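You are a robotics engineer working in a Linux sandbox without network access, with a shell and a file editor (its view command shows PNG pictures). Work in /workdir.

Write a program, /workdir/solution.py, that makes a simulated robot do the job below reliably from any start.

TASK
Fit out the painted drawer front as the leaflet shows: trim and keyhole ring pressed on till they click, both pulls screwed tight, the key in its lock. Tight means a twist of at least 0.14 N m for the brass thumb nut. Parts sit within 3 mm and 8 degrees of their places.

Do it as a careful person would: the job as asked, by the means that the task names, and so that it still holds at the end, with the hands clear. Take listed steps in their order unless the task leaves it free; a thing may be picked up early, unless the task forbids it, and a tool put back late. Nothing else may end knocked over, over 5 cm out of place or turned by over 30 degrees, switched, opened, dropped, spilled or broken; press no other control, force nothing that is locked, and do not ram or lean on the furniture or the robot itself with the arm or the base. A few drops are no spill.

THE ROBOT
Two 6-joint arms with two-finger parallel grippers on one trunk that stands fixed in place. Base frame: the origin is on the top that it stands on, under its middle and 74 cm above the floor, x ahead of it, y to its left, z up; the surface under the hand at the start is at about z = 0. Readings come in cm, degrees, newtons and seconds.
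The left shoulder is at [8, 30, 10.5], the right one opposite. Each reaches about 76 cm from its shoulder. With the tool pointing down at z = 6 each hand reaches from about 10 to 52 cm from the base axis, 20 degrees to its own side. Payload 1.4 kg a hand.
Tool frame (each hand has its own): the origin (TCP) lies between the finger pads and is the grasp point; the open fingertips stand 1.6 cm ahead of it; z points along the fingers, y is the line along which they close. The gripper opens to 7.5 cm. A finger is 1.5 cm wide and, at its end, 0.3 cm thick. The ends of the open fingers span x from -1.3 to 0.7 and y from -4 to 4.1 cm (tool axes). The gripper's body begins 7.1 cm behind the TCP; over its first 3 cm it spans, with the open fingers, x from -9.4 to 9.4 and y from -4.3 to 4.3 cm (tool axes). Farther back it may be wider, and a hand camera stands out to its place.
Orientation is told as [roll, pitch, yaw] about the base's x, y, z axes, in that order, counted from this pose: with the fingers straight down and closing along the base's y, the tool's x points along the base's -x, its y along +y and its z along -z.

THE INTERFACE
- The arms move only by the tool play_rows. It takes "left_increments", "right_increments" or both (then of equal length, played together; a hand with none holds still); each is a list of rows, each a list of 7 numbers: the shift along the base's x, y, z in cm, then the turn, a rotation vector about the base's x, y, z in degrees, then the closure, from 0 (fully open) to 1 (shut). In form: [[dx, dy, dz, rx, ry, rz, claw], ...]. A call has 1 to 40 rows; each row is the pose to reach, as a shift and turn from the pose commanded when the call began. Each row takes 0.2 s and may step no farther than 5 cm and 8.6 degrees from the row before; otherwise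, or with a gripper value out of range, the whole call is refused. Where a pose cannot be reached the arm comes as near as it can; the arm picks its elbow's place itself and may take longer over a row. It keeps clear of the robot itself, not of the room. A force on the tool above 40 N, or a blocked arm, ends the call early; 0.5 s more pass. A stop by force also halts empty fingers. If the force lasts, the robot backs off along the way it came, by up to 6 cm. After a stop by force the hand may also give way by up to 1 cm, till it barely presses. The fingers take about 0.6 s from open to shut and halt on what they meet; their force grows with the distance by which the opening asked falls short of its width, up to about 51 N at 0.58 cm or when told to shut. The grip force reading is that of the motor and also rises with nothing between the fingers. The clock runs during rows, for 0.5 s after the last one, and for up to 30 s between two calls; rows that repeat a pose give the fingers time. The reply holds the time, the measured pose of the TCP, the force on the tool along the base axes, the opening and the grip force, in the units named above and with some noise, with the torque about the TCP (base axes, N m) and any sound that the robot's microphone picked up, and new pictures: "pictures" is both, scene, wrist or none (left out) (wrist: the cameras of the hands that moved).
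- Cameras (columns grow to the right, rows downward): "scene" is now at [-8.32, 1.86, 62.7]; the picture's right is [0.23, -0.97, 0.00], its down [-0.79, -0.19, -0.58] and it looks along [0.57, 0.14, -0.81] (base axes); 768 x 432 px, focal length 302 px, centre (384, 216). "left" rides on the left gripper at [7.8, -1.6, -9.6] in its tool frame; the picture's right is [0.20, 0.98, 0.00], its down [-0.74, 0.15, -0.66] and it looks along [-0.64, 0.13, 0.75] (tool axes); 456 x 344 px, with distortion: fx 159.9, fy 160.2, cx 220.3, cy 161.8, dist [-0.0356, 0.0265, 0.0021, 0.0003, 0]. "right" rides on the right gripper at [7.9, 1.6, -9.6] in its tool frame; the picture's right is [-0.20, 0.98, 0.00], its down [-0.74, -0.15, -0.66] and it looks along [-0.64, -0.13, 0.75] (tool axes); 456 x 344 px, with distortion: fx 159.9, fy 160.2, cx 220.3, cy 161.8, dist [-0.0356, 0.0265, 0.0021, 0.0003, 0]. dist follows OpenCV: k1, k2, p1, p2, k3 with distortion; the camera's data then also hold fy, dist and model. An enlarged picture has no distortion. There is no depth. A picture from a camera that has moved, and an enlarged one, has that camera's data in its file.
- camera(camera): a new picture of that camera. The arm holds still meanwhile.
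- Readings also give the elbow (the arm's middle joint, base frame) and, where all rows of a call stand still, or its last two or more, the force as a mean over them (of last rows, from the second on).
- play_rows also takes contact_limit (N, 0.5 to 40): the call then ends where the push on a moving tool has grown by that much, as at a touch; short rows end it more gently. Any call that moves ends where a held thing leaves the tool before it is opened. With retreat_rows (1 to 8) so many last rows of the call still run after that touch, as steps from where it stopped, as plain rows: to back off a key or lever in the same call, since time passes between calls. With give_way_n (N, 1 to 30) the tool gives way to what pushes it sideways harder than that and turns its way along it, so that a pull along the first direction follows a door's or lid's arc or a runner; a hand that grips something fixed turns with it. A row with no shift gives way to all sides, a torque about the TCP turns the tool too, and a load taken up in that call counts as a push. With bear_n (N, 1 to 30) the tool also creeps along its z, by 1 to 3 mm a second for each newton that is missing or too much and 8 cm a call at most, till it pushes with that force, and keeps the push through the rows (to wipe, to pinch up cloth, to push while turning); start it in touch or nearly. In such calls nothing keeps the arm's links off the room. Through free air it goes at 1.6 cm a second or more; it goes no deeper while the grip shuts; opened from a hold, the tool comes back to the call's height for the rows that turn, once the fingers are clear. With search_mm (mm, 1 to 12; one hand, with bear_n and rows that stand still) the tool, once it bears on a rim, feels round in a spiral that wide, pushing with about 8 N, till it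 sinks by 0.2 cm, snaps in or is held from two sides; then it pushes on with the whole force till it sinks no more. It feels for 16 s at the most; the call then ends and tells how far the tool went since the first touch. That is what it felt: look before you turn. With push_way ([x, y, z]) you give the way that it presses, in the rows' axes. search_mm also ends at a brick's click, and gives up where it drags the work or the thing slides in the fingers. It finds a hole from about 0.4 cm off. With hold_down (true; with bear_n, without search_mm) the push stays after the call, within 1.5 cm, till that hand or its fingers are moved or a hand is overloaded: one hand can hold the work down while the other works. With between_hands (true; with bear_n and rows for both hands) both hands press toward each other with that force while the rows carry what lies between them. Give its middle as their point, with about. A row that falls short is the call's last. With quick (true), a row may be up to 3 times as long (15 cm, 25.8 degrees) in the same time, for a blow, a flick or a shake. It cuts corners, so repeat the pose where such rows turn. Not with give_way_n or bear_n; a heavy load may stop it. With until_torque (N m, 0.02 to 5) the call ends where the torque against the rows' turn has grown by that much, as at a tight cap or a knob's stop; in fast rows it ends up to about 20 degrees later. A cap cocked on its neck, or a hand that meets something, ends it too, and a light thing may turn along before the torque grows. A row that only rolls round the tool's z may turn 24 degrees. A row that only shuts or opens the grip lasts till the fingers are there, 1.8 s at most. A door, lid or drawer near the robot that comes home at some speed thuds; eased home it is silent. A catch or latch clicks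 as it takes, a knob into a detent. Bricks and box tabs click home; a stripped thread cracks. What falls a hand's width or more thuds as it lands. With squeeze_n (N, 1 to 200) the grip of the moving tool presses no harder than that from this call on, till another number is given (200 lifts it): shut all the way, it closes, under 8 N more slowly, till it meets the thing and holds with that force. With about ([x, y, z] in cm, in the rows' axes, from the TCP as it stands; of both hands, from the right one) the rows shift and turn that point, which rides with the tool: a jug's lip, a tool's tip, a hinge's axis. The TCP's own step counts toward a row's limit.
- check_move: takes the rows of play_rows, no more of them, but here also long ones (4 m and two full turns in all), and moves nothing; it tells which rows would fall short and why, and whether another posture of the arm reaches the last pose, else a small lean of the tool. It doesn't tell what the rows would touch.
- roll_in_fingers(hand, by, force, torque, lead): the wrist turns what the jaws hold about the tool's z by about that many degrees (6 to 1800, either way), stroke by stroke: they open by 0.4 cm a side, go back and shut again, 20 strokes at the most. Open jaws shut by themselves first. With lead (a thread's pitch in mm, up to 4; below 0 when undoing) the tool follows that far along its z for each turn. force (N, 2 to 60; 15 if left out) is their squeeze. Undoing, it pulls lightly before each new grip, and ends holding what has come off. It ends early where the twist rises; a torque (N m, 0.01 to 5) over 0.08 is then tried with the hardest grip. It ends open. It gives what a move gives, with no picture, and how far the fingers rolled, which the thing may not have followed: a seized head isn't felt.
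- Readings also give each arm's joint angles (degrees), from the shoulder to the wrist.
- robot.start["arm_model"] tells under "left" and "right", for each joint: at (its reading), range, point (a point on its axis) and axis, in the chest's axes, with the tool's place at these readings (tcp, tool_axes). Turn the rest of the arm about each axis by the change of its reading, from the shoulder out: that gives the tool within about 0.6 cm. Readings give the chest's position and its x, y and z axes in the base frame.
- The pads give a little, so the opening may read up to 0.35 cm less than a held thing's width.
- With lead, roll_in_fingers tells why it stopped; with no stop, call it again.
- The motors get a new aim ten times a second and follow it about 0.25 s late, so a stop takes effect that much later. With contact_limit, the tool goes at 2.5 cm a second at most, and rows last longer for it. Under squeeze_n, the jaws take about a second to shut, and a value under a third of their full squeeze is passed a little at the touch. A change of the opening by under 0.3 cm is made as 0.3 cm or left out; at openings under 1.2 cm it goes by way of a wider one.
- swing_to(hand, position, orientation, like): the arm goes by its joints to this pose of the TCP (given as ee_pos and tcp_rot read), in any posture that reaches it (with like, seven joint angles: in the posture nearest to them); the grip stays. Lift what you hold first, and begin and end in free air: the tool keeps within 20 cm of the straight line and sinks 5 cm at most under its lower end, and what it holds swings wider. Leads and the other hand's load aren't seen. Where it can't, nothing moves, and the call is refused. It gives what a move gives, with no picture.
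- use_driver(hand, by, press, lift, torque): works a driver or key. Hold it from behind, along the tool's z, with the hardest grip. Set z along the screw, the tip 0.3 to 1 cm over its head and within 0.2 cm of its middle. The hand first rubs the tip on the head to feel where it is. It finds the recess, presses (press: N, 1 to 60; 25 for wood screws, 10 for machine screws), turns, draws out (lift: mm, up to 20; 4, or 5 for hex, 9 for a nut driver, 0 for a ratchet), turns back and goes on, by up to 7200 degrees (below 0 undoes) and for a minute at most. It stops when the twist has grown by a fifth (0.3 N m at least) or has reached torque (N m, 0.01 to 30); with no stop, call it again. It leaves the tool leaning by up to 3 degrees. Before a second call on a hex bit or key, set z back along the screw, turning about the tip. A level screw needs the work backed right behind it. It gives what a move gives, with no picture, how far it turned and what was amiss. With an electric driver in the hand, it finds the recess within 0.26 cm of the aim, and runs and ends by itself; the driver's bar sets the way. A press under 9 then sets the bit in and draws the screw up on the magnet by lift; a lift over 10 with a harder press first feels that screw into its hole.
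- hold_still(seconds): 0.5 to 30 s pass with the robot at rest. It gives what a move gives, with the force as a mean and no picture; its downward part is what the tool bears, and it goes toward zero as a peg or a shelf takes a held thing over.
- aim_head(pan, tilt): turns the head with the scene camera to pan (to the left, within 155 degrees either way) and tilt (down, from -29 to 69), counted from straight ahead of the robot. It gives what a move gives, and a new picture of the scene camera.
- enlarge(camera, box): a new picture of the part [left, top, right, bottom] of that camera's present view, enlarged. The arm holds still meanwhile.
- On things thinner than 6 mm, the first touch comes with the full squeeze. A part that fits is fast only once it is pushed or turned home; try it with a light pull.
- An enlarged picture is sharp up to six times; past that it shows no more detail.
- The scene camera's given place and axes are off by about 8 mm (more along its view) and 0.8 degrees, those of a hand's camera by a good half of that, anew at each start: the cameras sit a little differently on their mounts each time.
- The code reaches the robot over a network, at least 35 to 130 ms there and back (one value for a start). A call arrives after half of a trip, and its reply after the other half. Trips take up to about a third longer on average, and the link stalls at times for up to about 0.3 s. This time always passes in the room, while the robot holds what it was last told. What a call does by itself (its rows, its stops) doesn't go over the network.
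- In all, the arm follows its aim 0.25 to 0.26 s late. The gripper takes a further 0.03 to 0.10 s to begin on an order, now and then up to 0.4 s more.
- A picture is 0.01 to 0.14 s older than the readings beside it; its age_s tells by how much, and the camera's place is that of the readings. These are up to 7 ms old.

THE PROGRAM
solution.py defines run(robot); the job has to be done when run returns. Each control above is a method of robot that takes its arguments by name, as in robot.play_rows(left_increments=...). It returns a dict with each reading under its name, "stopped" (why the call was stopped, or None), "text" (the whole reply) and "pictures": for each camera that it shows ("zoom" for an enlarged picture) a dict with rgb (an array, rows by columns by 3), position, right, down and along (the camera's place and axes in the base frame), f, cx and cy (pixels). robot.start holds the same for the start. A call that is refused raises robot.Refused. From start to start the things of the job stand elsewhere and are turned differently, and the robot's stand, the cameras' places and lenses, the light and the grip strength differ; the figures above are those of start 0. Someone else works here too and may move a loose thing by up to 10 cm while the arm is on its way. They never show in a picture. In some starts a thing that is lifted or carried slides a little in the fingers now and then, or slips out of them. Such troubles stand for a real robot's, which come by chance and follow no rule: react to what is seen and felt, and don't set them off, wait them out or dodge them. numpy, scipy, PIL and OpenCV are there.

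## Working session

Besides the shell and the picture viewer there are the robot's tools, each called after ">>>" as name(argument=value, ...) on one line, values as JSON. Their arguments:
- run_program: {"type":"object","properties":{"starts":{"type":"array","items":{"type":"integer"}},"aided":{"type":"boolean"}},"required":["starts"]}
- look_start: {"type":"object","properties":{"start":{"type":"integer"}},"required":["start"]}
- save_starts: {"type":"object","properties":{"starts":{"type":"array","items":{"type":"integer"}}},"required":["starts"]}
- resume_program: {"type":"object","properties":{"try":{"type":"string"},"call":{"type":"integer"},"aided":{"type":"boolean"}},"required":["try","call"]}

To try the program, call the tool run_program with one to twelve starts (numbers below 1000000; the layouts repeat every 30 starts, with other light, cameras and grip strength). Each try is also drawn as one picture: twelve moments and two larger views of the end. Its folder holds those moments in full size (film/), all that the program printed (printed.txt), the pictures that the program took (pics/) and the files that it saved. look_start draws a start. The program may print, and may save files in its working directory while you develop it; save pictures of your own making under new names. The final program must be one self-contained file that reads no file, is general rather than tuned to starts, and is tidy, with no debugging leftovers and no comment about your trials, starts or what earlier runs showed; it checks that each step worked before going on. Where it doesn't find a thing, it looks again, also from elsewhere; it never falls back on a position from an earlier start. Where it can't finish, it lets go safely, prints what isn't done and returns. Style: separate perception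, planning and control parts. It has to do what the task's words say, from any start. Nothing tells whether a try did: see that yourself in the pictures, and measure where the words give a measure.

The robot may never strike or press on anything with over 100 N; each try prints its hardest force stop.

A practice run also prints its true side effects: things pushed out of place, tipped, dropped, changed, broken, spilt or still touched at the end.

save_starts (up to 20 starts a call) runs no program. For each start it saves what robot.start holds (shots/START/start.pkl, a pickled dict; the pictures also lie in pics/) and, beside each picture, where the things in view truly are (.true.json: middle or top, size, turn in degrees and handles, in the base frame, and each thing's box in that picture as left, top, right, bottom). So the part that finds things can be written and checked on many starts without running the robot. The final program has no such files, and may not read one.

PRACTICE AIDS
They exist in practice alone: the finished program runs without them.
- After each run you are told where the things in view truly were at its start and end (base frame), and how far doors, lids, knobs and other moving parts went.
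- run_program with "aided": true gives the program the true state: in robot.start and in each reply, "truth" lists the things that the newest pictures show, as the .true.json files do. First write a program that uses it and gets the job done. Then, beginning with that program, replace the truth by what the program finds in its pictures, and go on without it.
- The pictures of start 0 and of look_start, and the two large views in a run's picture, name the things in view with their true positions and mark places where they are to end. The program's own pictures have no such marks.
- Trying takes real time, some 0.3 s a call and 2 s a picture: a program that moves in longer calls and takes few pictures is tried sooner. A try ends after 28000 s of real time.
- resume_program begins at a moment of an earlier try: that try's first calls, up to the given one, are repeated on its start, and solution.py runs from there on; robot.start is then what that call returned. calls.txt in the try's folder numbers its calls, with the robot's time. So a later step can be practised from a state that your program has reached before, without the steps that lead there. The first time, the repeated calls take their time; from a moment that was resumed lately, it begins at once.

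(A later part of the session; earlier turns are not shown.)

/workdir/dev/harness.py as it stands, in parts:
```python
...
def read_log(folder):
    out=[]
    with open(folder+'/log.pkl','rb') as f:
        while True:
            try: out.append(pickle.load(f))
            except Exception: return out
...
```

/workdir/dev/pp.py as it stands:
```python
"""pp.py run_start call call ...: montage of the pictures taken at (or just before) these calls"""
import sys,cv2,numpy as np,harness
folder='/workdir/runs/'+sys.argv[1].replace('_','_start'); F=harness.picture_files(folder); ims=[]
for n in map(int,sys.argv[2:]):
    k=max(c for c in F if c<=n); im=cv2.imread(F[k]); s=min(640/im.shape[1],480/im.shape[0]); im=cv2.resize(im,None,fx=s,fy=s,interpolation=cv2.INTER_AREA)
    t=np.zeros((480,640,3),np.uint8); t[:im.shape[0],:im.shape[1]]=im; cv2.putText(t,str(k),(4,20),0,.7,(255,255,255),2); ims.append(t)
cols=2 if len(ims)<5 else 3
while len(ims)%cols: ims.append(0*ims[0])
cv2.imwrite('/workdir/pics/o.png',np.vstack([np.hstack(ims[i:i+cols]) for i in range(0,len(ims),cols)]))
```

```bash
cd /workdir; cat dev/harness.py dev/drop.py dev/build.py
```

```text
"""Tracing, checkpoints and replay for development runs. install(globals(), ...) wraps the program."""
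import pickle, time, sys, io, os, traceback, resource, functools, glob
import numpy as np, cv2
np.set_printoptions(precision=2,suppress=True,linewidth=200)
class Rec:
    def __init__(s,robot,n=0):
        s.r=robot; s.start=robot.start; s.Refused=robot.Refused; s.n=n; s.f=open('log.pkl','wb'); s.t=robot.start.get('t',0); s.deadline=1e99
        pickle.dump((0,'start',{},robot.start),s.f)
    def __getattr__(s,name):
        f=getattr(s.r,name)
        def g(**k):
            t=time.time(); s.n+=1
            if t>s.deadline: raise Done
            try: o=f(**k)
            except s.Refused as e:
                pickle.dump((s.n,name,k,{'refused':str(e)}),s.f); raise
            c={a:b for a,b in o.items() if a!='text'}; c['_wall']=time.time()-t
            c['pictures']={a:{x:y for x,y in b.items() if x!='rgb'} for a,b in o.get('pictures',{}).items()}
            pickle.dump((s.n,name,k,c),s.f); s.f.flush(); s.t=o.get('t',s.t)
            return o
        return g
def read_log(folder):
    out=[]
    with open(folder+'/log.pkl','rb') as f:
        while True:
            try: out.append(pickle.load(f))
            except Exception: return out
@functools.lru_cache(None)
def picture_files(folder):
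    L=read_log(folder); calls=[e[0] for e in L[1:] if e[3].get('pictures')]
    files=sorted((f for f in glob.glob(folder+'/pics/*.png') if not os.path.basename(f).startswith('000')),key=lambda f:int(os.path.basename(f).split('_')[0]))
    return dict(zip(calls[::-1],files[::-1])) if len(files)>len(calls)+3 else dict(zip(calls,files))
def registry(G):
    R={'KEY_IN_HOLDER':G['KEY_IN_HOLDER']}
    for k in G['LEAFLET_ORDER']:
        R['kind '+k.name]=k
        for i,s in enumerate(k.seats): R[f'seat {k.name} {i}']=s
    for n,v in G.items():
        if isinstance(v,type) and v.__module__==G['Job'].__module__: R['class '+n]=v
    return R
def freeze(G,job,path):
    R={id(v):n for n,v in registry(G).items()}; R[id(job.head.link.robot)]='robot'; R[id(job.bench.made)]='made'
    def enc(o,memo):
        if id(o) in R: return ('ref',R[id(o)])
        if id(o) in memo: return ('old',memo[id(o)])
        if id(type(o)) in R:
            memo[id(o)]=i=len(memo); return ('obj',i,R[id(type(o))],{k:enc(v,memo) for k,v in vars(o).items() if k not in('smooth','widened')})
        if isinstance(o,dict) and 'text' not in o: return ('dict',{k:enc(v,memo) for k,v in o.items()})
        if isinstance(o,list): return ('list',[enc(v,memo) for v in o])
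        if type(o) is tuple: return ('tuple',[enc(v,memo) for v in o])
        return ('raw',o)
    pickle.dump(enc(job,{}),open(path,'wb'))
def thaw(G,path,robot):
    R=registry(G); R['robot']=robot; R['made']={}; memo={}
    def dec(e):
        if e[0]=='ref': return R[e[1]]
        if e[0]=='old': return memo[e[1]]
        if e[0]=='obj':
            o=memo[e[1]]=object.__new__(R[e[2]]); o.__dict__.update({k:dec(v) for k,v in e[3].items()})
            if e[2]=='class Relief': o.widened={}
            return o
        if e[0]=='dict': return {k:dec(v) for k,v in e[1].items()}
        if e[0]=='list': return [dec(v) for v in e[1]]
        if e[0]=='tuple': return tuple(dec(v) for v in e[1])
        return e[1]
    return dec(pickle.load(open(path,'rb')))
def trace(G,rec,out,checkpoints=True):
    t0=time.time(); sb=G['step_between']; last={}
    def say(*a): print(f'{rec.n:4d} {rec.t:6.0f} {time.time()-t0:5.0f}',*a,file=out,flush=True)
    def P(T): return f"{T[:3,3]} y{G['yaw_of'](T):.0f} t{G['tilt_of'](T):.0f}"
    def tool(T): return f"{T[:3,3]} y{G['yaw_of'](T@G['make_pose'](G['FINGERS_DOWN'])):.0f} l{180-G['tilt_of'](T):.0f}"
    def part(p): return f'{p.kind.name} {P(p.pose)} q{p.quality:.2f}'
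    def wrap(cls,name,after=None,before=None):
        owner=G[cls] if cls else None; f=getattr(owner,name) if cls else G[name]
        @functools.wraps(f)
        def g(*a,**k):
            b=before(*a,**k) if before else None
            r=f(*a,**k)
            if after: after(r,b,*a,**k)
            return r
        setattr(owner,name,g) if cls else G.__setitem__(name,g)
    def F(arm): return f"F{np.array(arm.read('contact_force'))} M{np.array(arm.read('moment'))} gap{arm.gap()} g{arm.read('grasp_force')} s{arm.strain()}"
    wrap(None,'fit_shape',lambda r,b,*a,**k: last.update(fit=r))
    wrap('Head','find_kit',lambda r,b,s: say('kit',P(r),'m%.2f'%last['fit'].match))
    wrap('Head','overview',lambda r,b,*a: say('overview m%.2f'%last['fit'].match,r[1].size))
    wrap(None,'find_leaflet',lambda r,b,v: say('leaflet',P(r)))
    wrap(None,'survey',lambda r,b,bench,*a,**k: say('survey:',*['\n       '+part(p) for p in bench.loose() if p not in b],'\n       lost:',[p.kind.name for p in b if p not in bench.parts],'known',len(bench.loose())),lambda bench,*a,**k: list(bench.parts))
    wrap('Arm','calibrate',lambda r,b,s,*a: say('calibrate',s.side,s.mount[:3,3],'m%.2f'%last['fit'].match))
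    wrap('Arm','sighting',lambda r,b,*a: last.setdefault('ms',[]).append('%.2f'%r.match))
    wrap('ArmErrors','loosen',None,lambda s: say('  LOOSEN'))
    wrap('Arm','locate',lambda r,b,s,*a: last.update(loc=f"loc{sb(b,s.pose())} m"+'/'.join(last.pop('ms'))+('' if r else ' LOST')),lambda s,*a: s.pose())
    wrap('Hand','look',lambda r,b,s,points=None: points is None and say('  look',last['loc']))
    wrap('Hand','measure',lambda r,b,s,p: say('  measure',last['loc'],'->',part(r[0]),'d',sb(p.pose,r[0].pose)))
    wrap('Hand','watch',lambda r,b,s,goal=None: say('  watch',last['loc'],'dH',sb(s.arm.pose()@b,s.held_pose()),'m%.2f/%.2f/%.2f'%(last['grip1'],last.pop('grip5',0),last.pop('grip10',0)),*(['err',sb(goal,s.held_pose())] if goal is not None else [])),lambda s,*a: s.grip)
    wrap('Hand','travel',lambda r,b,s,q: say(' travel',s.arm.side,tool(s.arm.pose()),'miss',sb(s.arm.errors.true_pose(q),s.arm.pose())[:3],'%.0fs'%(rec.t-b)),lambda *a: rec.t)
    wrap('Job','plan',lambda m,b,s,p: say('plan',part(p),m.side,'cost %.1f'%m.cost+(' aside %.2f'%m.aside if m.aside else ''),'take',tool(m.tool()),'->','seat' if m.seat is not None else 'STOP',P(m.goal),tool(m.goal@m.grasp),'%.1fs'%(time.process_time()-b)),lambda *a: time.process_time())
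    wrap('Job','search_near',None,lambda s,p: say('search_near',p))
    wrap('Arm','set_gap',lambda r,b,s,g: say('  set_gap %.2f'%g,tool(s.pose()),F(s)))
    wrap('Arm','press',lambda r,b,s,f: say('  press',f,'clicked',s.link.clicked,sb(b,s.pose())[:3],F(s)),lambda s,f: s.pose())
    wrap('Fitter','sink',lambda r,b,s,d: say('  sink',sb(s.goal,s.hand.held_pose()),F(s.arm)))
    wrap('Arm','descend',lambda r,b,s,T: say('  descend',r,'miss',sb(T,s.pose())[:3],F(s)))
    wrap('Fitter','take_over',None,lambda s: say('TAKE OVER')); wrap('NutTurner','take_over',None,lambda s: say('TAKE OVER'))
    wrap('Arm','wriggle',lambda r,b,s,d: say('  wriggle',sb(b,s.pose()),F(s)),lambda s,d: s.pose())
    wrap('Arm','is_kept_from',lambda r,b,s,T,o: say('  kept_from',r,s.side,tool(T)))
    wrap('Hand','drag',lambda r,b,s,p,m: say('DRAGGED',tool(s.arm.pose())))
    wrap('Fitter','press_again',None,lambda *a: say('PRESS AGAIN'))
    wrap('Hand','back_off',None,lambda s: say('BACK OFF',s.arm.side,F(s.arm)))
    wrap('Arm','roll',lambda r,b,s,poses,o,**k: say('  roll',len(poses),'%.1f'%o,k,'miss',sb(poses[-1],s.pose()),F(s),r and 'STOPPED '+r[:60]))
    wrap('Arm','follow',lambda r,b,s,poses: say('  follow %.0f'%sb(poses[0],poses[-1])[5],sb(b,s.pose()),F(s)),lambda s,*a: s.pose())
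    wrap('NutTurner','tighten',lambda r,b,s: say('  tighten',r,'idle %.2f'%s.idle,'span',s.span))
    wrap('Hand','fit_grip',lambda r,b,s,v,g,l,t: last.update({f'grip{t}':r.match}))
    wrap('Fitter','heed_touch',lambda r,b,s: say('  heed',sb(b,s.hand.held_pose())),lambda s: s.hand.held_pose())
    wrap('NutTurner','height',lambda r,b,s: say('  height %.3f'%r,'m%.2f'%last['fit'].match,last['loc']))
    def heard(r,b,s,control,**k):
        if r.get('heard') or r.get('stopped'): say('   HEARD',r.get('heard'),(r.get('stopped') or '')[:150])
    wrap('Link','call',heard)
    def begin(job,kind):
        say('=====',kind.name,'cpu %.0f rss %.0f'%(time.process_time(),resource.getrusage(0).ru_maxrss/1e3))
        if checkpoints:
            try: freeze(G,job,f'job_{rec.n}.pkl')
            except Exception as e: say('no checkpoint',e)
    wrap('Job','fit_one',None,begin)
    init=G['Setback'].__init__
    def raised(s,*a): init(s,*a); say('SETBACK',*a)
    G['Setback'].__init__=raised
    return say
def install(G,resume=None,steps=None,quiet=True,only=None,wall=None,extra=None,fresh=None):
    real=G['run']
    def run(robot):
        cv2.setNumThreads(1)
        rec=Rec(robot,resume[1] if resume else 0); out=open('trace.txt','w'); say=trace(G,rec,out); count=[0]
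        if quiet: G['print']=lambda *a: (say('PRINT',*a), count.__setitem__(0,count[0]+1) if a[0].startswith('Setback') else print(*a))
        if steps:
            f=G['Job'].fit_one; done=[0]
            def limited(s,k):
                if done[0]>=steps: raise G['Unfinished']('the trial ends here')
                done[0]+=1; f(s,k)
            G['Job'].fit_one=limited
        t0=time.time()
        if extra: __import__(extra).patch(G,say)
        if wall:
            rec.deadline=t0+wall+min(420,wall/4)
            f2=G['Job'].carry
            def timed(s,k):
                if time.time()-t0>wall: raise G['Unfinished']('the trial ends here')
                return f2(s,k)
            G['Job'].carry=timed
        start=int(os.getcwd().split('start')[-1].split('_')[0]) if only else 0
        if only and start in only:
            K=dict(zip('LSRlrgPBNK',G['LEAFLET_ORDER']))
            search=G['Finder'].search; now=['']
            G['Finder'].search=lambda s,kinds,*a: search(s,[G['KEY']] if now[0]=='K' and len(kinds)>1 else kinds,*a)
            def some(job):
                left=''; job.search_from_above() if fresh else job.take_stock()
                for c in only[start]:
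                    if now[0]!=c and c in 'gPBNK': job.memorise_board()
                    now[0]=c
                    try: job.fit_one(K[c])
                    except G['Unfinished'] as e: say('UNFINISHED',e); left+=c
                job.withdraw(); print('left:',left)
            G['Job'].run=some
        try:
            if resume: thaw(G,f'/workdir/runs/{resume[0]}/job_{resume[1]}.pkl',rec).run()
            elif fresh:
                cur=rec.start; rec.start=read_log('/workdir/runs/'+fresh)[0][3]; job=G['Job'](rec); job.head.link.readings=cur
                for h in job.hands.values():
                    a=h.arm; a.reading=a.read_pose(cur); a.errors.follow(a.angles()); a.aim=a.reading[:3,3]; a.opening=a.gap()
                job.run()
            else: real(rec)
        except Done: say('CUT OFF'); print('cut off')
        except Exception:
            say(traceback.format_exc()); print(traceback.format_exc()[-500:])
        print('setbacks',count[0],'t %.0f'%rec.t,'calls',rec.n,'cpu %.0f rss %.0f'%(time.process_time(),resource.getrusage(0).ru_maxrss/1e3))
    G['run']=run
class Done(BaseException): pass
class Replay:
    """Answers the program's calls from a recorded try."""
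    class Refused(Exception): pass
    def __init__(s,folder,n=0,until=10**9):
        s.folder=folder; L=read_log(folder); s.start=L[0][3]; s.log={e[0]:e for e in L}; s.n=n; s.t=0; s.until=until
    def __getattr__(s,name):
        def g(**k):
            s.n+=1
            if s.n>s.until or s.n not in s.log: raise Done
            _,n,k0,o=s.log[s.n]
            if n!=name: print('diverged',s.n,n,name); raise Done
            if 'refused' in o: raise s.Refused(o['refused'])
            o=dict(o,text=''); s.t=o.get('t',s.t)
            o['pictures']={c:dict(p,rgb=cv2.imread(picture_files(s.folder)[s.n])[...,::-1].copy()) for c,p in o['pictures'].items()}
            return o
        return g
"""Practice only: opens the fingers at chosen moments, to try the recovery."""
import numpy as np, sys, os
PLAN={}   # start -> list of (letter, mode), taken in order when that kind is taken
def plan_for(start):
    return eval(open('/workdir/dev/drop_plan.txt').read()).get(start,'')
def patch(G,say):
    start=int(os.getcwd().split('start')[-1].split('_')[0]); rng=np.random.default_rng(start)
    todo=[(w[0],w[1]) for w in plan_for(start).split()]; K=dict(zip('LSRlrgPBNK',G['LEAFLET_ORDER'])); st={}
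    take,play=G['Hand'].take,G['Arm'].play
    def take2(s,part,move):
        st.clear(); job=next((t for t in todo if K[t[0]] is part.kind),None)
        if job and move.seat is not None or job and job[1] in 'lt':
            st.update(hand=s,job=job,mode=job[1])
            if job[1]=='-': todo.remove(job); st.clear()
        return take(s,part,move)
    def play2(s,steps,openings=None,free=False,**k):
        if not st or not st['hand'].held or s is not st['hand'].arm: return play(s,steps,openings,free,**k)
        names={sys._getframe(i).f_code.co_name for i in range(1,6)}; mode=st['mode']
        if mode=='l': n=max(1,sum(x[2]<2.5 for x in steps))
        elif mode in 'ts' and 'swing' in names: n=int(rng.integers(1,len(steps)+1)) if mode=='t' or rng.random()<.5 else 1
        elif mode=='a' and 'alight' in names: n=int(rng.integers(max(1,len(steps)-3),len(steps)+1))
        else: return play(s,steps,openings,free,**k)
        hand=st['hand']; todo.remove(st['job']); st.clear()
        play(s,steps[:n],None,True)
        if mode=='s':
            axis=hand.held_pose()[:3,1]*rng.choice([-1,1])
            play(s,[np.r_[0,0,0,axis*a] for a in np.linspace(0,55,9)[1:]],None,True)
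        say('DROP',mode,hand.held.kind.name,hand.held_pose()[:3,3])
        g=s.gap()+(2.5 if mode=='s' else 1.0)
        play(s,[np.zeros(6)]*3,[g]*3,True)
        if mode=='s':
            play(s,[np.r_[0,0,0,-axis*a] for a in np.linspace(0,55,9)[1:]],None,True)
        play(s,[np.zeros(6)]*3,[0]*3,True)
        return 'the held thing left the tool'
    G['Hand'].take=take2; G['Arm'].play=play2
def replayed(G,folder,CUR):
    """Plays the recorded drops back, by the call numbers in the trace."""
    import re
    drops={int(n)-(1+(m=='s')):m for n,m in re.findall(r'(\d+) +\d+ +\d+ DROP (\w)',open(folder+'/trace.txt').read())}
    play=G['Arm'].play
    def play2(s,steps,openings=None,free=False,**k):
        if CUR['r'].n not in drops: return play(s,steps,openings,free,**k)
        for _ in range(3+2*(drops[CUR['r'].n]=='s')): play(s,[np.zeros(6)],[0],True)
        return 'the held thing left the tool'
    G['Arm'].play=play2
import glob,sys,types,os
def source(upto='p99'):
    return ''.join(open(f).read() for f in sorted(glob.glob('/workdir/'+os.environ.get('SRC','src')+'/p*.py')) if f.split('/')[-1][:3]<=upto)
def load(upto='p99'):
    import os
    path='/tmp/sol.py'; open(path,'w').write(source(upto))
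    m=types.ModuleType('sol'); m.__file__=path; sys.modules['sol']=m
    exec(compile(source(upto),path,'exec'),m.__dict__); return m
if __name__=='__main__':
    # no argument: the clean program; otherwise the arguments of harness.install, e.g. "steps=3" or "resume=('020_start1',412)" or ""
    tail=f"\n\nimport sys\nsys.path.insert(0,'/workdir/dev')\nimport harness\nharness.install(globals(),{sys.argv[1]})\n" if len(sys.argv)>1 else ''
    open('/workdir/solution.py','w').write(source()+tail)
```

```bash
cd /workdir/dev; cat flip.py; cat tru.py; for s in 78 90 93; do echo "== $s"; python3 tru.py 035_$s short | head -40; done
```

```text
"""Practice only: turns a moulding upside down and lets the program right it, again and again."""
import os,re,textwrap,numpy as np
def patch(G,say):
    start=int(os.getcwd().split('start')[-1].split('_')[0]); P=G['MovePlanner']; P.SPILL_HEIGHT=(2.0,2.6,3.4)[start%3]
    src=open('/workdir/src/p60_planning.py').read(); src=textwrap.dedent(src[src.index('    def roll_over'):]).replace('+ further','+ 180 - further')
    L={}; exec(src,G,L); normal=P.roll_over; st={'down':True}
    def roll_over(s,pose):
        t=G['tilt_of'](pose)
        return (L['roll_over'] if st['down'] and t<135 else normal)(s,pose)
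    P.roll_over=roll_over; G['Part'].has_fallen_over=lambda s: s.kind in G['MOULDINGS']
    tip=G['Hand'].tip_over
    def tip2(s,part,move):
        t=G['tilt_of'](part.pose); st['down']=t<45 or st['down'] and t<135
        say('TIP from %.0f to %.0f h%.1f'%(t,G['tilt_of'](move.goal),P.SPILL_HEIGHT),move.goal[:3,3]); tip(s,part,move)
        if t<135 and not st['down']: st['down']=True
    G['Hand'].tip_over=tip2
    find=G['Job'].find
    def find2(s,kind,searches):
        p=find(s,kind,searches); return max(s.bench.loose(kind),key=lambda q:G['tilt_of'](q.pose)//30*100-np.linalg.norm(q.middle()-s.trouble)*0+q.middle()[1]*.1-q.middle()[0])
    G['Job'].find=find2
    G['Job'].take_stock=G['Job'].search_from_above
"""tru.py run_start word [from to]: the true pose of the things with this word in their name, whenever it changes"""
import harness,numpy as np,sys
L=harness.read_log('/workdir/runs/'+sys.argv[1].replace('_','_start')); seen=set(); a,b=map(int,(sys.argv[3:] or [0,10**9]))
KIT={0:(29.2,2),8:(29.2,2),12:(29.2,2),14:(29.2,2),15:(29.2,2),1:(29.2,17),11:(29.2,17),19:(29.2,17),2:(24.2,7),9:(24.2,7),3:(29.2,12),7:(29.2,12),13:(29.2,12),16:(29.2,12),4:(29.2,22),6:(29.2,22),17:(29.2,22),5:(29.2,-18),10:(24.2,12),18:(24.2,12)}
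o=np.r_[KIT[int(sys.argv[1].split('_')[1])%30],3.4]
for e in L:
    for t in e[3].get('truth') or []:
        if sys.argv[2] in t['name']:
            c=np.array(t['centre'])-o; k=(tuple(np.round(c*2)),round(t.get('tilt',0)/8),round(t['yaw']/8))
            if k not in seen and a<=e[0]<=b: print(e[0],np.round(c,1),'yaw',t['yaw'],'tilt',t.get('tilt',0),t.get('foot_top_z'))
            seen.add(k)
== 78
0 [10.8 29.  -1.3] yaw -90.0 tilt 0 [1.4, 2.8]
0 [ 10.8 -29.   -1.3] yaw -90.0 tilt 0 [1.4, 2.8]
== 90
0 [10.8 29.  -1.3] yaw -90.0 tilt 0 [1.4, 2.8]
0 [-14.6 -22.5  -2.7] yaw -170.0 tilt 0 [0.0, 1.4]
== 93
0 [10.8 29.  -1.3] yaw -90.0 tilt 0 [1.4, 2.8]
0 [ 10.8 -29.   -1.3] yaw -90.0 tilt 0 [1.4, 2.8]
26 [10.8 29.1  1.7] yaw -90.0 tilt 0 [4.4, 5.8]
29 [-6.4  0.3  4.5] yaw 178.0 tilt 62 [6.8, 9.1]
31 [-7.   0.1  1.3] yaw -180.0 tilt 61 [3.6, 5.7]
32 [-7.1  0.1  1. ] yaw -180.0 tilt 61 [3.4, 5.5]
33 [-5.8  0.1  0.7] yaw 180.0 tilt 0 [3.4, 4.8]
58 [-5.9  0.   4. ] yaw 180.0 tilt 1 [6.7, 8.1]
61 [-7.  -3.8  4.4] yaw 180.0 tilt 60 [6.8, 8.9]
63 [-7.1 -4.1  1.5] yaw 180.0 tilt 60 [3.8, 5.9]
64 [-7.1 -4.   1.1] yaw 180.0 tilt 60 [3.5, 5.6]
66 [-6.  -4.   0.7] yaw 180.0 tilt 0 [3.4, 4.8]
91 [-6.  -4.1  3.9] yaw 180.0 tilt 1 [6.6, 8.0]
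94 [-7.  -6.7  4.5] yaw -180.0 tilt 60 [6.9, 9.0]
96 [-7.1 -7.1  1.4] yaw -180.0 tilt 60 [3.8, 5.8]
97 [-7.2 -6.9  1.2] yaw 180.0 tilt 60 [3.6, 5.7]
98 [-7.3 -6.9  1.1] yaw 180.0 tilt 60 [3.5, 5.6]
100 [-6.1 -6.9  0.7] yaw -180.0 tilt 0 [3.4, 4.8]
126 [-6.2 -6.9  4.1] yaw -179.0 tilt 3 [6.7, 8.2]
129 [-6.8 -0.8  4.7] yaw 180.0 tilt 61 [7.1, 9.1]
131 [-7.  -1.   1.5] yaw 179.0 tilt 60 [3.8, 5.9]
132 [-7.  -1.1  1.2] yaw -180.0 tilt 61 [3.5, 5.6]
134 [-5.7 -1.1  0.7] yaw 180.0 tilt 0 [3.4, 4.8]
158 [-5.9 -1.1  0.7] yaw 180.0 tilt 0 [3.4, 4.8]
159 [-5.8 -1.3  3.8] yaw 180.0 tilt 0 [6.6, 7.9]
162 [-7.2 -6.8  4.4] yaw -180.0 tilt 60 [6.8, 8.9]
166 [-6.2 -6.8  0.7] yaw 180.0 tilt 0 [3.4, 4.8]
191 [-6.2 -6.8  3.8] yaw 180.0 tilt 0 [6.6, 7.9]
192 [-6.2 -6.7  3.9] yaw 180.0 tilt 0 [6.6, 8.0]
194 [-6.8  0.1  4.8] yaw -180.0 tilt 60 [7.1, 9.3]
197 [-7.1  0.   1.1] yaw 180.0 tilt 60 [3.4, 5.5]
226 [-7.1 -1.7  4.6] yaw -180.0 tilt 60 [7.0, 9.1]
228 [-7.2 -2.   1.5] yaw -180.0 tilt 60 [3.8, 5.9]
229 [-7.2 -2.   1. ] yaw -180.0 tilt 60 [3.4, 5.5]
231 [-5.9 -2.1  0.7] yaw -178.0 tilt 0 [3.4, 4.8]
256 [-6.  -2.2  3.8] yaw -178.0 tilt 0 [6.5, 8.0]
259 [-4.7 -2.7  0.7] yaw -170.0 tilt 0 [3.4, 4.8]
278 [-4.8 -2.7  0.7] yaw -170.0 tilt 0 [3.4, 4.8]
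279 [-4.7 -2.8  4. ] yaw -170.0 tilt 0 [6.7, 8.1]
287 [-7.2 -7.1  1.1] yaw -180.0 tilt 60 [3.5, 5.6]
```

```bash
cd /workdir; cat src/p27*.py; cat src/p70*.py
```

```text
@dataclass(eq=False)
class Kind:
    """A kind of part. Its frame has its origin under it and z up, as it sits on the board."""
    name: str
    shape: Shape
    fixing: str            # "click", "lay", "screw" or "insert"
    seats: list            # its places on the board
    holes: list            # where it goes over its pegs, studs or barrel
    entry: float           # the height above its seat at which it first meets them
    symmetry: int          # how many turns about z leave it looking the same
    pinches: list          # (middle of the pads, the tool's turns about z, width, cost); turn 0 closes along y
    floor: float = 0.25    # fingertips that come from above stay over this
    play: float = 1.4      # the fingers come opened this much wider than it is
    release: float = 0.8   # and leave it opened this much wider
    drop: float = 0.0      # it is let go this high above its seat
    rests: tuple = (0,)    # the tilts about y at which it may be found
    rolls: tuple = (0,)    # and its turns about z when it lies so tilted
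    stops: tuple = (0,)    # the tilts at which it may be put down for a new grasp
    rights: float = 0.0    # let go at this tilt, it still falls back on its base
    sight: float = 0.0     # the camera sees its lower end from this many degrees off its axis
    bites: tuple = ((0, 0), (-0.36, 5))    # (how much farther the fingers may reach than the pinch says, cost)

    @property
    def spins(self):
        """The turns about z that stand in for further pinches of a round part."""
        return self.symmetry if self.symmetry > 2 else 1

    def hole_offsets(self, pose, seat):
        """How far the holes of a part in this pose are from their places on the seat."""
        holes = at_height(self.holes, 0)
        return apply(pose, holes) - apply(nearest_turn(seat, self.symmetry, pose), holes)

    def is_on(self, pose, seat):
        """Whether a part in this pose has gone onto the pegs, studs or barrel of the seat."""
        offsets = self.hole_offsets(pose, seat)
        highest = {"lay": 0.35, "screw": self.entry + 0.2}.get(self.fixing, self.entry - 0.2)
        aside, turn = np.linalg.norm(offsets[:, :2], axis=1).max(), step_between(pose, nearest_turn(seat, self.symmetry, pose))[5]
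        placed = aside < 0.6 and abs(turn) < 7 if self.fixing == "insert" else aside < 0.35
        return placed and tilt_of(pose) < 10 and offsets[:, 2].max() < highest


LEAST_QUALITY, SURE_QUALITY = 0.3, 0.72


@dataclass(eq=False)
class Part:
    kind: Kind
    pose: np.ndarray
    quality: float = 0.5   # how well a picture has shown it to lie so
    evidence: float = 1.0  # how much of that picture it explains
    seat: np.ndarray = None

    def is_sure(self):
        """A tilted part looks much alike at other tilts, so it takes a better match to be sure of it."""
        return self.quality > (SURE_QUALITY if tilt_of(self.pose) < 15 else 0.9)

    def has_fallen_over(self):
        return self.kind in MOULDINGS and tilt_of(self.pose) > 45

    def outline(self):
        return apply(self.pose, self.kind.shape.skin)

    def middle(self):
        return apply(self.pose, (self.kind.shape.low + self.kind.shape.high) / 2)


def across(width, z, places=(0,), pegs=np.inf):
    """Pinches across a long part, the dearer the farther they are from its middle."""
    return [((0, y, z), (90, -90), width, 0.4 * abs(y) + 6 * (y / pegs) ** 2) for y in places]


def mirrored(y):
    return [(0, s * y) for s in SIGNS]


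PULL_Y = sum(STUD_YS) / 2
NUT_SEAT_Z = PLATE_THICKNESS + EYE_THICKNESS
LONG_MOULDING = Kind(
    "long moulding", Shape(moulding_pieces(40)), "click", [flat_pose(s * LONG_SEAT_X, 0, 0) for s in SIGNS],
    mirrored(LONG_PEG), PEG_HEIGHT, 2, across(1.56, 0.65, (0, 2, -2, 4, -4, 7, -7), LONG_PEG), rests=(0, 90, 180))
SHORT_MOULDING = Kind(
    "short moulding", Shape(moulding_pieces(10)), "click", [flat_pose(0, s * SHORT_SEAT_Y, 0, 90) for s in SIGNS],
    mirrored(SHORT_PEG), PEG_HEIGHT, 2, across(1.56, 0.65, (0, 1.5, -1.5, 3, -3), SHORT_PEG), rests=(0, 90, 180))
MOULDINGS = [LONG_MOULDING, SHORT_MOULDING]
ROSETTE = Kind(
    "rosette", Shape(rosette_pieces()), "click",
    [flat_pose(s * LONG_SEAT_X, t * SHORT_SEAT_Y, 0) for s in SIGNS for t in SIGNS],
    [(0, 0)], PEG_HEIGHT, 8, [((0, 0, 0.65), (0, 15, 30), 3.38, 0)], rests=(0, 37, 90, 180), stops=(0, 90, 180), rights=45)
LEAVES = [Kind(
    name, Shape(leaf_pieces(s)), "click", [flat_pose(LEAF_SEAT[0], s * LEAF_SEAT[1], 0)],
    (np.array(LEAF_PEGS) - LEAF_SEAT) * [1, s], PEG_HEIGHT, 1, [((0, 0, 0.65), (s * 22, s * 22 + 180), 3.7, 0)])
    for name, s in (("left leaf", 1), ("right leaf", -1))]
RING = Kind(
    "keyhole ring", Shape(washer(1.3, 0.62, 0.9, "brass", "brass_face")), "click", [flat_pose(*BARREL, 0)],
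    [(0, 0)], BARREL_HEIGHT, 24, [((0, 0, 0.6), (0,), 2.58, 0)], floor=0.2,
    rests=(0, 45, 90), stops=(0, 90), rights=45)
PLATE = Kind(
    "back plate", Shape(plate_pieces()), "lay", [flat_pose(STUD_X, s * PULL_Y, 0) for s in SIGNS],
    mirrored(EYE_SPACING), STUD_HEIGHT, 2, across(3.8, 0.2), floor=-0.3, play=0.9, drop=0.55)
BAIL = Kind(
    "bail", Shape(bail_pieces()), "lay", [flat_pose(STUD_X, s * PULL_Y, PLATE_THICKNESS) for s in SIGNS],
    mirrored(EYE_SPACING), STUD_HEIGHT - PLATE_THICKNESS, 1, [((-4.3, 0, 0.3), (90, -90), 1.54, 0)], floor=-0.15, drop=0.15)
NUT = Kind(
    "thumb nut", Shape(nut_pieces()), "screw", [flat_pose(STUD_X, s * y, NUT_SEAT_Z) for s in SIGNS for y in STUD_YS],
    [(0, 0)], STUD_HEIGHT - NUT_SEAT_Z, 24, [((0, 0, 0.6), (0,), 2.2, 0)], floor=0.2, drop=0.55,
    rests=(0, 90, 120), stops=(0, 90, 120), rights=30)
KEY = Kind(
    "key", Shape(key_pieces()), "insert", [flat_pose(*BARREL, BARREL_HEIGHT - LOCK_DEPTH)], [(0, 0)], LOCK_DEPTH, 2,
    across(0.45, KEY_BOW) + [((x, 0, KEY_BOW), (0, 180), 2.4, 8) for x in (0.3, -0.3)],
    release=2.4, rests=(90, 75), rolls=(0, 25, -25, 55, -55, 90), stops=(90,), sight=26, bites=((0.7, 0), (0, 5), (-0.36, 8)))
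KEY_IN_HOLDER, BESIDE_HOLDER = flat_pose(*KEY_HOLDER, SHEET_LEVEL), np.array([-3.8, 10.5, 0.1])
KEY_SOCKETS = [KEY_IN_HOLDER, *KEY.seats]
METAL_PARTS = [RING, PLATE, BAIL, NUT, KEY]
LEAFLET_ORDER = [*MOULDINGS, ROSETTE, *LEAVES, *METAL_PARTS]


class Arm:
    """One arm with its gripper and camera. Poses and steps are given in the kit frame."""
    ROW_SHIFT, ROW_TURN, ROW_JOINTS = 3.0, 7.0, 5.0
    STIFFNESS = 7.0
    DEAD_BAND = 0.7    # friction alone keeps the tool no farther from its command

    def __init__(self, link, side):
        self.link, self.side = link, side
        chest = make_pose(np.transpose(link.start["chest axes"]), link.start["chest position"])
        self.linkage = Linkage(link.start["arm_model"][side], link.base @ chest)
        self.errors = ArmErrors(self.linkage, self.angles())
        self.reading = self.read_pose(link.start)
        picture = link.start["pictures"][side]
        self.lens = view_of(picture, np.eye(4))
        self.mount = self.given_mount = inverse(self.reading) @ link.base @ camera_pose(picture)
        self.opening = min(self.gap(), OPEN_GAP)
        self.aim = self.reading[:3, 3]    # where the tool would be read if it touched nothing

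    def read(self, name):
        return self.link.readings[f"{self.side}_{name}"]

    def read_pose(self, readings):
        axes = Rotation.from_euler("xyz", readings[f"{self.side}_tcp_rot"], degrees=True).as_matrix() @ FINGERS_DOWN
        return self.link.base @ make_pose(axes, readings[f"{self.side}_ee_pos"])

    def angles(self):
        return np.array(self.read("joint angles"))[JOINTS]

    def gap(self):
        return self.read("finger_gap")

    def push(self):
        """The force with which the tool bears down."""
        return self.read("contact_force")[2]

    def twist(self):
        """The torque with which the tool is kept from turning clockwise."""
        return self.read("moment")[2]

    def strain(self):
        """How far the command lies beyond what the tool touches."""
        return self.aim - self.reading[:3, 3]

    def pose(self):
        """Where the tool is believed to be."""
        return self.errors.correction(self.angles()) @ self.reading

    def rows(self, steps, openings):
        to_base = self.link.base[:3, :3]
        return {f"{self.side}_increments": [
            np.r_[step[:3] @ to_base, step[3:] @ to_base, np.clip(1 - opening / OPEN_GAP, 0, 1)].tolist()
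            for step, opening in zip(steps, openings)]}

    def is_kept_from(self, pose, opening):
        """Whether the robot wouldn't let the tool into this pose, so as to keep clear of itself."""
        first, *others = map(self.linkage.pose, np.linspace(self.angles(), self.errors.angles_for(pose), 10))
        reply = self.link.call("check_move", **self.rows([step_between(first, other) for other in others], [opening] * 9))
        return bool(re.search(r"9 \(.*would meet", reply["text"]))

    def play(self, steps, openings=None, free=False, **options):
        """Plays steps from the commanded pose as rows, which may end free of any touch; tells why they were stopped."""
        openings = [self.opening] * len(steps) if openings is None else openings
        reply = self.link.call("play_rows", **self.rows(steps, openings), **options)
        self.reading, self.opening = self.read_pose(reply), openings[-1]
        self.errors.follow(self.angles())
        self.aim = self.reading[:3, 3] if free or reply["stopped"] else self.aim + steps[-1][:3]
        return reply["stopped"]

    def move(self, steps, openings=None, **options):
        stopped = self.play(steps, openings, **options)
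        if stopped:
            raise Setback(stopped)

    def line(self, step, pace):
        """The rows that make up a straight step."""
        share = max(np.linalg.norm(step[:3]) / self.ROW_SHIFT, np.linalg.norm(step[3:]) / self.ROW_TURN) / pace
        count = int(np.clip(np.ceil(share), 1, 32))
        return [step * (row + 1) / count for row in range(count)]

    def shift(self, step, pace, free=False):
        self.move(self.line(step, pace), free=free)

    def rise(self, height, pace=0.4, free=True):
        self.shift(height * UPWARD, pace, free)

    def step_to(self, pose):
        return step_between(self.reading, self.errors.reading_for(pose))

    def glide(self, pose, pace=0.4, tolerance=np.inf):
        """Moves through free air along a straight line, and makes up for what the arm then lacks."""
        for _ in range(3):
            self.shift(self.step_to(pose), pace, free=True)
            if np.linalg.norm(self.step_to(pose)[:3]) < tolerance:
                break

    def alight(self, pose):
        """Comes down on the pose from above, so that the joints' friction always holds the arm back alike."""
        step = self.step_to(pose)
        self.move(self.line(step + 0.9 * UPWARD, 0.3) + [step + height * UPWARD for height in (0.9, 0.6, 0.3, 0)], free=True)
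        if self.held_up(pose):
            self.relieve()

    def held_up(self, pose):
        """Tells whether something keeps the tool above the pose to which it has just been sent, and notes the strain."""
        lack = self.step_to(pose)[:3]
        if lack[2] < -self.DEAD_BAND:
            self.aim = self.reading[:3, 3] + lack
        return lack[2] < -self.DEAD_BAND

    def descend(self, pose):
        """Brings the open fingers down round a thing, feeling their way past an edge; tells whether they get there."""
        self.shift(self.step_to(pose), 0.2, free=True)
        if self.held_up(pose):
            self.wriggle(0.1)
        elif np.linalg.norm(self.step_to(pose)[:3]) > 0.15:
            self.shift(self.step_to(pose), 0.2, free=True)
        return not self.held_up(pose)

    def close_round(self, pose):
        """Brings the open fingers down round a thing and, if they get there, shuts them; tells whether they did."""
        arrived = self.descend(pose)
        if arrived:
            self.set_gap(0)
        return arrived

    def swing(self, waypoints):
        """Moves through free air by the joints, through the given sets of angles."""
        poses = [self.linkage.pose(self.angles())]
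        for start, end in zip([self.angles(), *waypoints], waypoints):
            for count in itertools.count(int(np.ceil(np.abs(end - start).max() / self.ROW_JOINTS))):
                leg = [self.linkage.pose(angles) for angles in np.linspace(start, end, count + 1)]
                steps = np.reshape([step_between(a, b) for a, b in zip(leg, leg[1:])], (-1, 2, 3))
                if np.all(np.linalg.norm(steps, axis=2) <= [self.ROW_SHIFT, self.ROW_TURN]):
                    break
            poses += leg[1:]
        for first in range(0, len(poses) - 1, 40):
            self.move([step_between(poses[first], pose) for pose in poses[first + 1:first + 41]], free=True)

    def roll(self, poses, opening, **options):
        """Goes to the first pose, sets the fingers there and turns through the others."""
        steps = [self.step_to(pose) for pose in poses]
        self.move([steps[0]] * 2 + steps, [self.opening] + [opening] * (len(steps) + 1), **options)

    def follow(self, poses):
        """Moves the command on as from the first of the poses to the others, wherever the tool has got to."""
        first, *others = map(self.errors.reading_for, poses)
        self.move([step_between(first, reading) for reading in others])

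    def set_gap(self, opening):
        self.play([np.zeros(6)] * 2, [opening] * 2)

    def press(self, force):
        """Bears down harder step by step, up to the force or until something clicks."""
        for _ in range(12):
            lacking, depth = force - self.push(), -self.strain()[2]
            if self.link.clicked or lacking < 1.5 or depth > 7:
                break
            stiffness = max(self.STIFFNESS, self.push() / max(depth, 0.5))
            self.play([-min(lacking, 7) / stiffness * share * UPWARD for share in (0.5, 1)])

    def wriggle(self, depth):
        """Goes down in small circles, so that a snug fit finds its way."""
        shares = np.linspace(0, 1, 13)[1:]
        circles = 0.35 * np.minimum(1, 3 * np.sin(np.pi * shares)) * np.exp(4j * np.pi * shares)
        self.play([np.array([point.real, point.imag, -depth * share, 0, 0, 0]) for point, share in zip(circles, shares)])

    def relieve(self):
        """Takes the command back to where the tool is."""
        if np.linalg.norm(self.strain()) > 0.2:
            self.play(self.line(np.r_[-self.strain(), 0, 0, 0], 0.4), free=True)

    def view(self, points=None):
        """A picture of all that the camera sees, or an enlarged one of some points."""
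        low, high = np.zeros(2), self.lens.size
        if points is not None:
            first, last = self.lens.window(apply(inverse(self.pose() @ self.mount), points), 12)
            extent = high * max(1 / 6, *((last - first) / high))
            low = np.clip((first + last - extent) / 2, 0, high - extent)
            high = low + extent
        picture = self.link.picture(self.side, low, high)
        self.reading = self.link.base @ camera_pose(picture) @ inverse(self.given_mount)
        return view_of(picture, self.pose() @ self.mount)

    def detailed_view(self):
        view = self.link.mosaic(self.side, self.lens, np.zeros(2, int), self.lens.size, 2)
        view.pose = self.pose() @ self.mount
        return view

    def gripper(self):
        return gripper_shape(self.gap()), self.pose()

    def sighting(self, views, scenery, in_front, doubt, tries):
        """The fit of the fixed things to the views, for a tool whose believed pose has that doubt."""
        carry = carried_to(-self.pose()[:3, 3])
        width = 2.5 * max(view.focal for view in views) * (np.sqrt(np.trace(doubt[:3, :3])) / 18 + 0.002)
        return fit_shape(views, scenery, np.eye(4), carry @ doubt @ carry.T, width, in_front=in_front, enough=0.72, tries=tries)

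    def locate(self, views, scenery, in_front):
        """Corrects the believed pose, and the views' poses, by fitting the fixed things to the views."""
        believed, doubt = self.pose(), self.errors.doubt()
        fit = self.sighting(views, scenery, in_front, doubt, 1)
        if fit.match < (0.72 if np.trace(doubt[:3, :3]) > 0.25 ** 2 else 0.55):
            wider = self.sighting(views, scenery, in_front, self.errors.doubt(loosened=True), 8)
            if wider.match > max(fit.match + 0.06, 0.5):
                self.errors.loosen()
                fit = wider
        if fit.match < 0.4:
            return False
        back = carried_to(believed[:3, 3])
        self.errors.learn(step_between(believed, inverse(fit.pose) @ believed), back @ fit.covariance @ back.T)
        for view in views:
            view.pose = inverse(fit.pose) @ view.pose
        return True

    def calibrate(self, scenery):
        """Finds where the camera sits by fitting the fingers to a picture of them."""
        fingers = Shape(finger_pieces(self.gap()))
        view = self.view(apply(self.pose(), fingers.points[fingers.points[:, 2] > -2] * 1.2))
        doubt = spread(np.array([0.5, 0.5, 0.8]), 0.4, view.pose[:3, :3], view.pose[:3, 3] - self.pose()[:3, 3])
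        fit = fit_shape([view], fingers, self.pose(), doubt, 30, [(scenery, np.eye(4))], enough=1, tries=20)
        if fit.match > 0.5:
            self.mount = inverse(fit.pose) @ view.pose
        return fit.match > 0.5
```

```bash
cd /workdir/dev; python3 tru.py 035_78 long | awk '$0!~/tilt (0|1|2|3|59|60|61|62) /' | head -50; grep -n "TIP\|SETBACK" ../runs/035_start78/trace.txt | cut -c1-150 | head -50
```

```text
188 [-4.2 -1.   4.3] yaw -90.0 tilt 58 [6.5, 8.8]
190 [-4.1 -0.9  1.2] yaw -90.0 tilt 58 [3.5, 5.7]
222 [-4.2 -1.   4.2] yaw -91.0 tilt 58 [6.4, 8.8]
398 [-4.3 -1.1  0.8] yaw -90.0 tilt 90 [3.4, 5.0]
423 [-4.3 -1.1  4.6] yaw -90.0 tilt 91 [7.0, 8.9]
426 [-4.  -1.   3.9] yaw -91.0 tilt 152 [6.2, 8.3]
428 [-4.1 -1.2  1.1] yaw -91.0 tilt 153 [3.5, 5.6]
432 [-3.9 -1.2  0.7] yaw -90.0 tilt 153 [3.2, 5.1]
457 [-3.9 -1.3  3.8] yaw -91.0 tilt 153 [6.1, 8.4]
460 [ 2.2 -1.4  5.7] yaw -92.0 tilt 175 [7.9, 10.4]
462 [ 2.3 -1.5  3. ] yaw -93.0 tilt 174 [5.0, 7.7]
463 [ 2.3 -1.6  2.3] yaw -92.0 tilt 174 [4.4, 7.0]
464 [ 4.1 -1.7  0.8] yaw -91.0 tilt 90 [3.4, 5.0]
38:  24     31    67 TIP from 1 to 60 h2.0 [-3.41 -0.    0.78]
76:  61     75   141 TIP from 0 to 60 h2.0 [-3.41 -0.    0.78]
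114:  99    120   213 TIP from 1 to 60 h2.0 [-3.41 -0.    0.78]
152: 136    164   278 TIP from 0 to 60 h2.0 [-3.41 -0.    0.78]
193: 178    222   364 TIP from 2 to 60 h2.0 [-3.41 -1.    0.78]
228: 212    267   433 TIP from 1 to 60 h2.0 [-3.41 -1.    0.78]
263: 246    311   506 TIP from 2 to 60 h2.0 [-3.41 -1.    0.78]
298: 280    354   576 TIP from 1 to 60 h2.0 [-3.41 -1.    0.78]
333: 314    398   642 TIP from 2 to 60 h2.0 [-3.41 -1.    0.78]
368: 348    442   711 TIP from 1 to 60 h2.0 [-3.41 -1.    0.78]
403: 382    486   789 TIP from 1 to 60 h2.0 [-3.41 -1.    0.78]
439: 416    531   866 TIP from 88 to 150 h2.0 [-3.66 -1.    1.38]
474: 450    577   944 TIP from 165 to 132 h2.0 [ 1.27 -1.    3.37]
512: 486    618  1008 TIP from 87 to 30 h2.0 [-4.34  0.    0.49]
516: 493    627  1017 SETBACK the fingers have missed the long moulding
555: 521    658  1063 TIP from 90 to 30 h2.0 [-4.34 -1.    0.49]
559: 528    667  1069 SETBACK the fingers have missed the long moulding
596: 556    698  1114 TIP from 91 to 30 h2.0 [-4.34 -1.    0.49]
600: 561    704  1118 SETBACK the fingers have missed the long moulding
```

```bash
cd /workdir/dev; sed -n '505,517p;550,560p' ../runs/035_start78/trace.txt | cut -c1-210; python3 - <<'E'
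import harness
L=harness.read_log('/workdir/runs/035_start78')
for e in L:
    if 484<=e[0]<=497:
        print(e[0],e[1],[ (t['centre'],t.get('tilt'),t['yaw']) for t in e[3].get('truth') or [] if 'long' in t['name']], e[3].get('left_finger_gap'),e[3].get('right_finger_gap'))
E
python3 pp.py 035_78 487 488 489 490 491 492 493 494 495 496 497 2>&1 | tail -3
```

```text
 481    612   999   measure loc[ 0.12  0.08  0.05  0.03 -0.1   0.09] m0.89 -> long moulding [ 4.69 -1.75  0.89] y-13 t91 q0.61 d [-0.17 -0.04 -0.12 -0.   12.18 -0.17]
 482    612  1001   kept_from False left [-5.27 -2.32  1.8 ] y-77 l61
 482    612  1001 plan long moulding [ 4.69 -1.75  0.89] y-13 t91 q0.61 left cost 111.8 take [4.04 0.59 2.33] y89 l15 -> STOP [-4.34  0.    0.49] y0 t30 [-5.27 -2.32  1.8 ] y-77 l61 1.0s
 483    618  1005  travel left [3.73 0.81 7.1 ] y88 l15 miss [-0.03  0.16 -0.19] 7s
 485    618  1006   measure loc[ 0.22  0.08  0.07 -0.13 -0.41  0.  ] m0.95 -> long moulding [ 4.75 -1.93  1.07] y130 t87 q0.66 d [ 0.06 -0.18  0.18  3.16  3.63  0.11]
 486    618  1008   kept_from False left [-5.27 -2.32  1.8 ] y-77 l61
 486    618  1008 plan long moulding [ 4.75 -1.93  1.07] y130 t87 q0.66 left cost 112.3 take [4.18 0.32 2.67] y90 l12 -> STOP [-4.34  0.    0.49] y0 t30 [-5.27 -2.32  1.8 ] y-77 l61 1.0s
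 486    618  1008 TIP from 87 to 30 h2.0 [-4.34  0.    0.49]
 489    622  1011   measure loc[ 0.05  0.02  0.01 -0.22  0.12  0.02] m0.96 -> long moulding [ 4.83 -2.81  1.33] y116 t85 q0.62 d [ 0.08 -0.88  0.25  6.26  2.05 -0.69]
 492    626  1014   descend True miss [ 0.04  0.04 -0.01] F[-1.5  1.4 -0.4] M[-0.04  0.01  0.01] gap2.96 g0.1 s[0. 0. 0.]
 493    627  1017   set_gap 0.00 [ 4.5  -0.76  3.15] y89 l7 F[-0.2  0.6  0. ] M[-0.03  0.   -0.01] gap0.0 g39.8 s[-0.12  0.06  0.01]
 493    627  1017 SETBACK the fingers have missed the long moulding
 493    627  1017 PRINT Setback: the fingers have missed the long moulding
 517    652  1056 plan long moulding [ 4.54 -1.75  1.02] y-31 t91 q0.62 left cost 113.3 take [4.   5.6  2.39] y89 l16 -> STOP [-4.34 -1.    0.49] y0 t30 [-5.27 -8.32  1.8 ] y-77 l61 1.0s
 518    658  1060  travel left [3.76 5.85 7.16] y89 l16 miss [-0.09  0.23 -0.18] 6s
 520    658  1061   measure loc[ 0.09 -0.02  0.04  0.13 -0.37 -0.11] m0.91 -> long moulding [ 4.7  -1.75  1.04] y-102 t90 q0.74 d [ 0.16 -0.    0.02  0.52  1.07  0.63]
 521    658  1063   kept_from False left [-5.27 -8.32  1.8 ] y-77 l61
 521    658  1063 plan long moulding [ 4.7  -1.75  1.04] y-102 t90 q0.74 left cost 112.9 take [4.11 5.58 2.48] y89 l15 -> STOP [-4.34 -1.    0.49] y0 t30 [-5.27 -8.32  1.8 ] y-77 l61 1.0s
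 521    658  1063 TIP from 90 to 30 h2.0 [-4.34 -1.    0.49]
 524    662  1065   measure loc[ 0.12  0.11 -0.   -0.21  0.02  0.12] m0.96 -> long moulding [ 4.67 -2.16  1.34] y95 t89 q0.71 d [-0.03 -0.41  0.3   7.47  0.75 -1.34]
 527    665  1068   descend True miss [-0.03  0.01 -0.2 ] F[ 2.1 -0.3  1. ] M[-0.04  0.07 -0.04] gap2.93 g0.1 s[0. 0. 0.]
 528    667  1069   set_gap 0.00 [4.19 4.96 3.45] y88 l8 F[ 1.4 -0.5 -0.7] M[-0.02  0.01 -0.01] gap0.0 g38.2 s[ 0.05 -0.03  0.08]
 528    667  1069 SETBACK the fingers have missed the long moulding
 528    667  1069 PRINT Setback: the fingers have missed the long moulding
484 enlarge [([28.3, 10.3, 4.2], 90, -91.0), ([43.6, 12.0, 2.1], 0, -90.0)] None None
485 enlarge [([28.3, 10.3, 4.2], 90, -91.0), ([43.6, 12.0, 2.1], 0, -90.0)] None None
486 check_move [([28.3, 10.3, 4.2], 90, -91.0), ([43.6, 12.0, 2.1], 0, -90.0)] None None
487 play_rows [([28.3, 10.3, 4.2], 90, -91.0), ([43.6, 12.0, 2.1], 0, -90.0)] 2.96 2.84
488 enlarge [([28.3, 10.3, 4.2], 90, -91.0), ([43.6, 12.0, 2.1], 0, -90.0)] None None
489 enlarge [([28.3, 10.3, 4.2], 90, -91.0), ([43.6, 12.0, 2.1], 0, -90.0)] None None
490 play_rows [([28.3, 10.3, 4.2], 90, -91.0), ([43.6, 12.0, 2.1], 0, -90.0)] 2.96 2.84
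491 play_rows [([28.3, 10.3, 4.2], 90, -91.0), ([43.6, 12.0, 2.1], 0, -90.0)] 2.96 2.84
492 play_rows [([28.3, 10.3, 4.2], 90, -91.0), ([43.6, 12.0, 2.1], 0, -90.0)] 2.96 2.84
493 play_rows [([28.2, 10.3, 4.2], 90, -91.0), ([43.6, 12.0, 2.1], 0, -90.0)] 0.0 2.84
494 play_rows [([28.2, 10.3, 4.2], 90, -91.0), ([43.6, 12.0, 2.1], 0, -90.0)] 0.99 2.84
495 play_rows [([28.2, 10.3, 4.2], 90, -91.0), ([43.6, 12.0, 2.1], 0, -90.0)] 0.99 2.84
496 play_rows [([28.2, 10.3, 4.2], 90, -91.0), ([43.6, 12.0, 2.1], 0, -90.0)] 7.48 2.84
497 enlarge [([28.2, 10.3, 4.2], 90, -91.0), ([43.6, 12.0, 2.1], 0, -90.0)] None None
```

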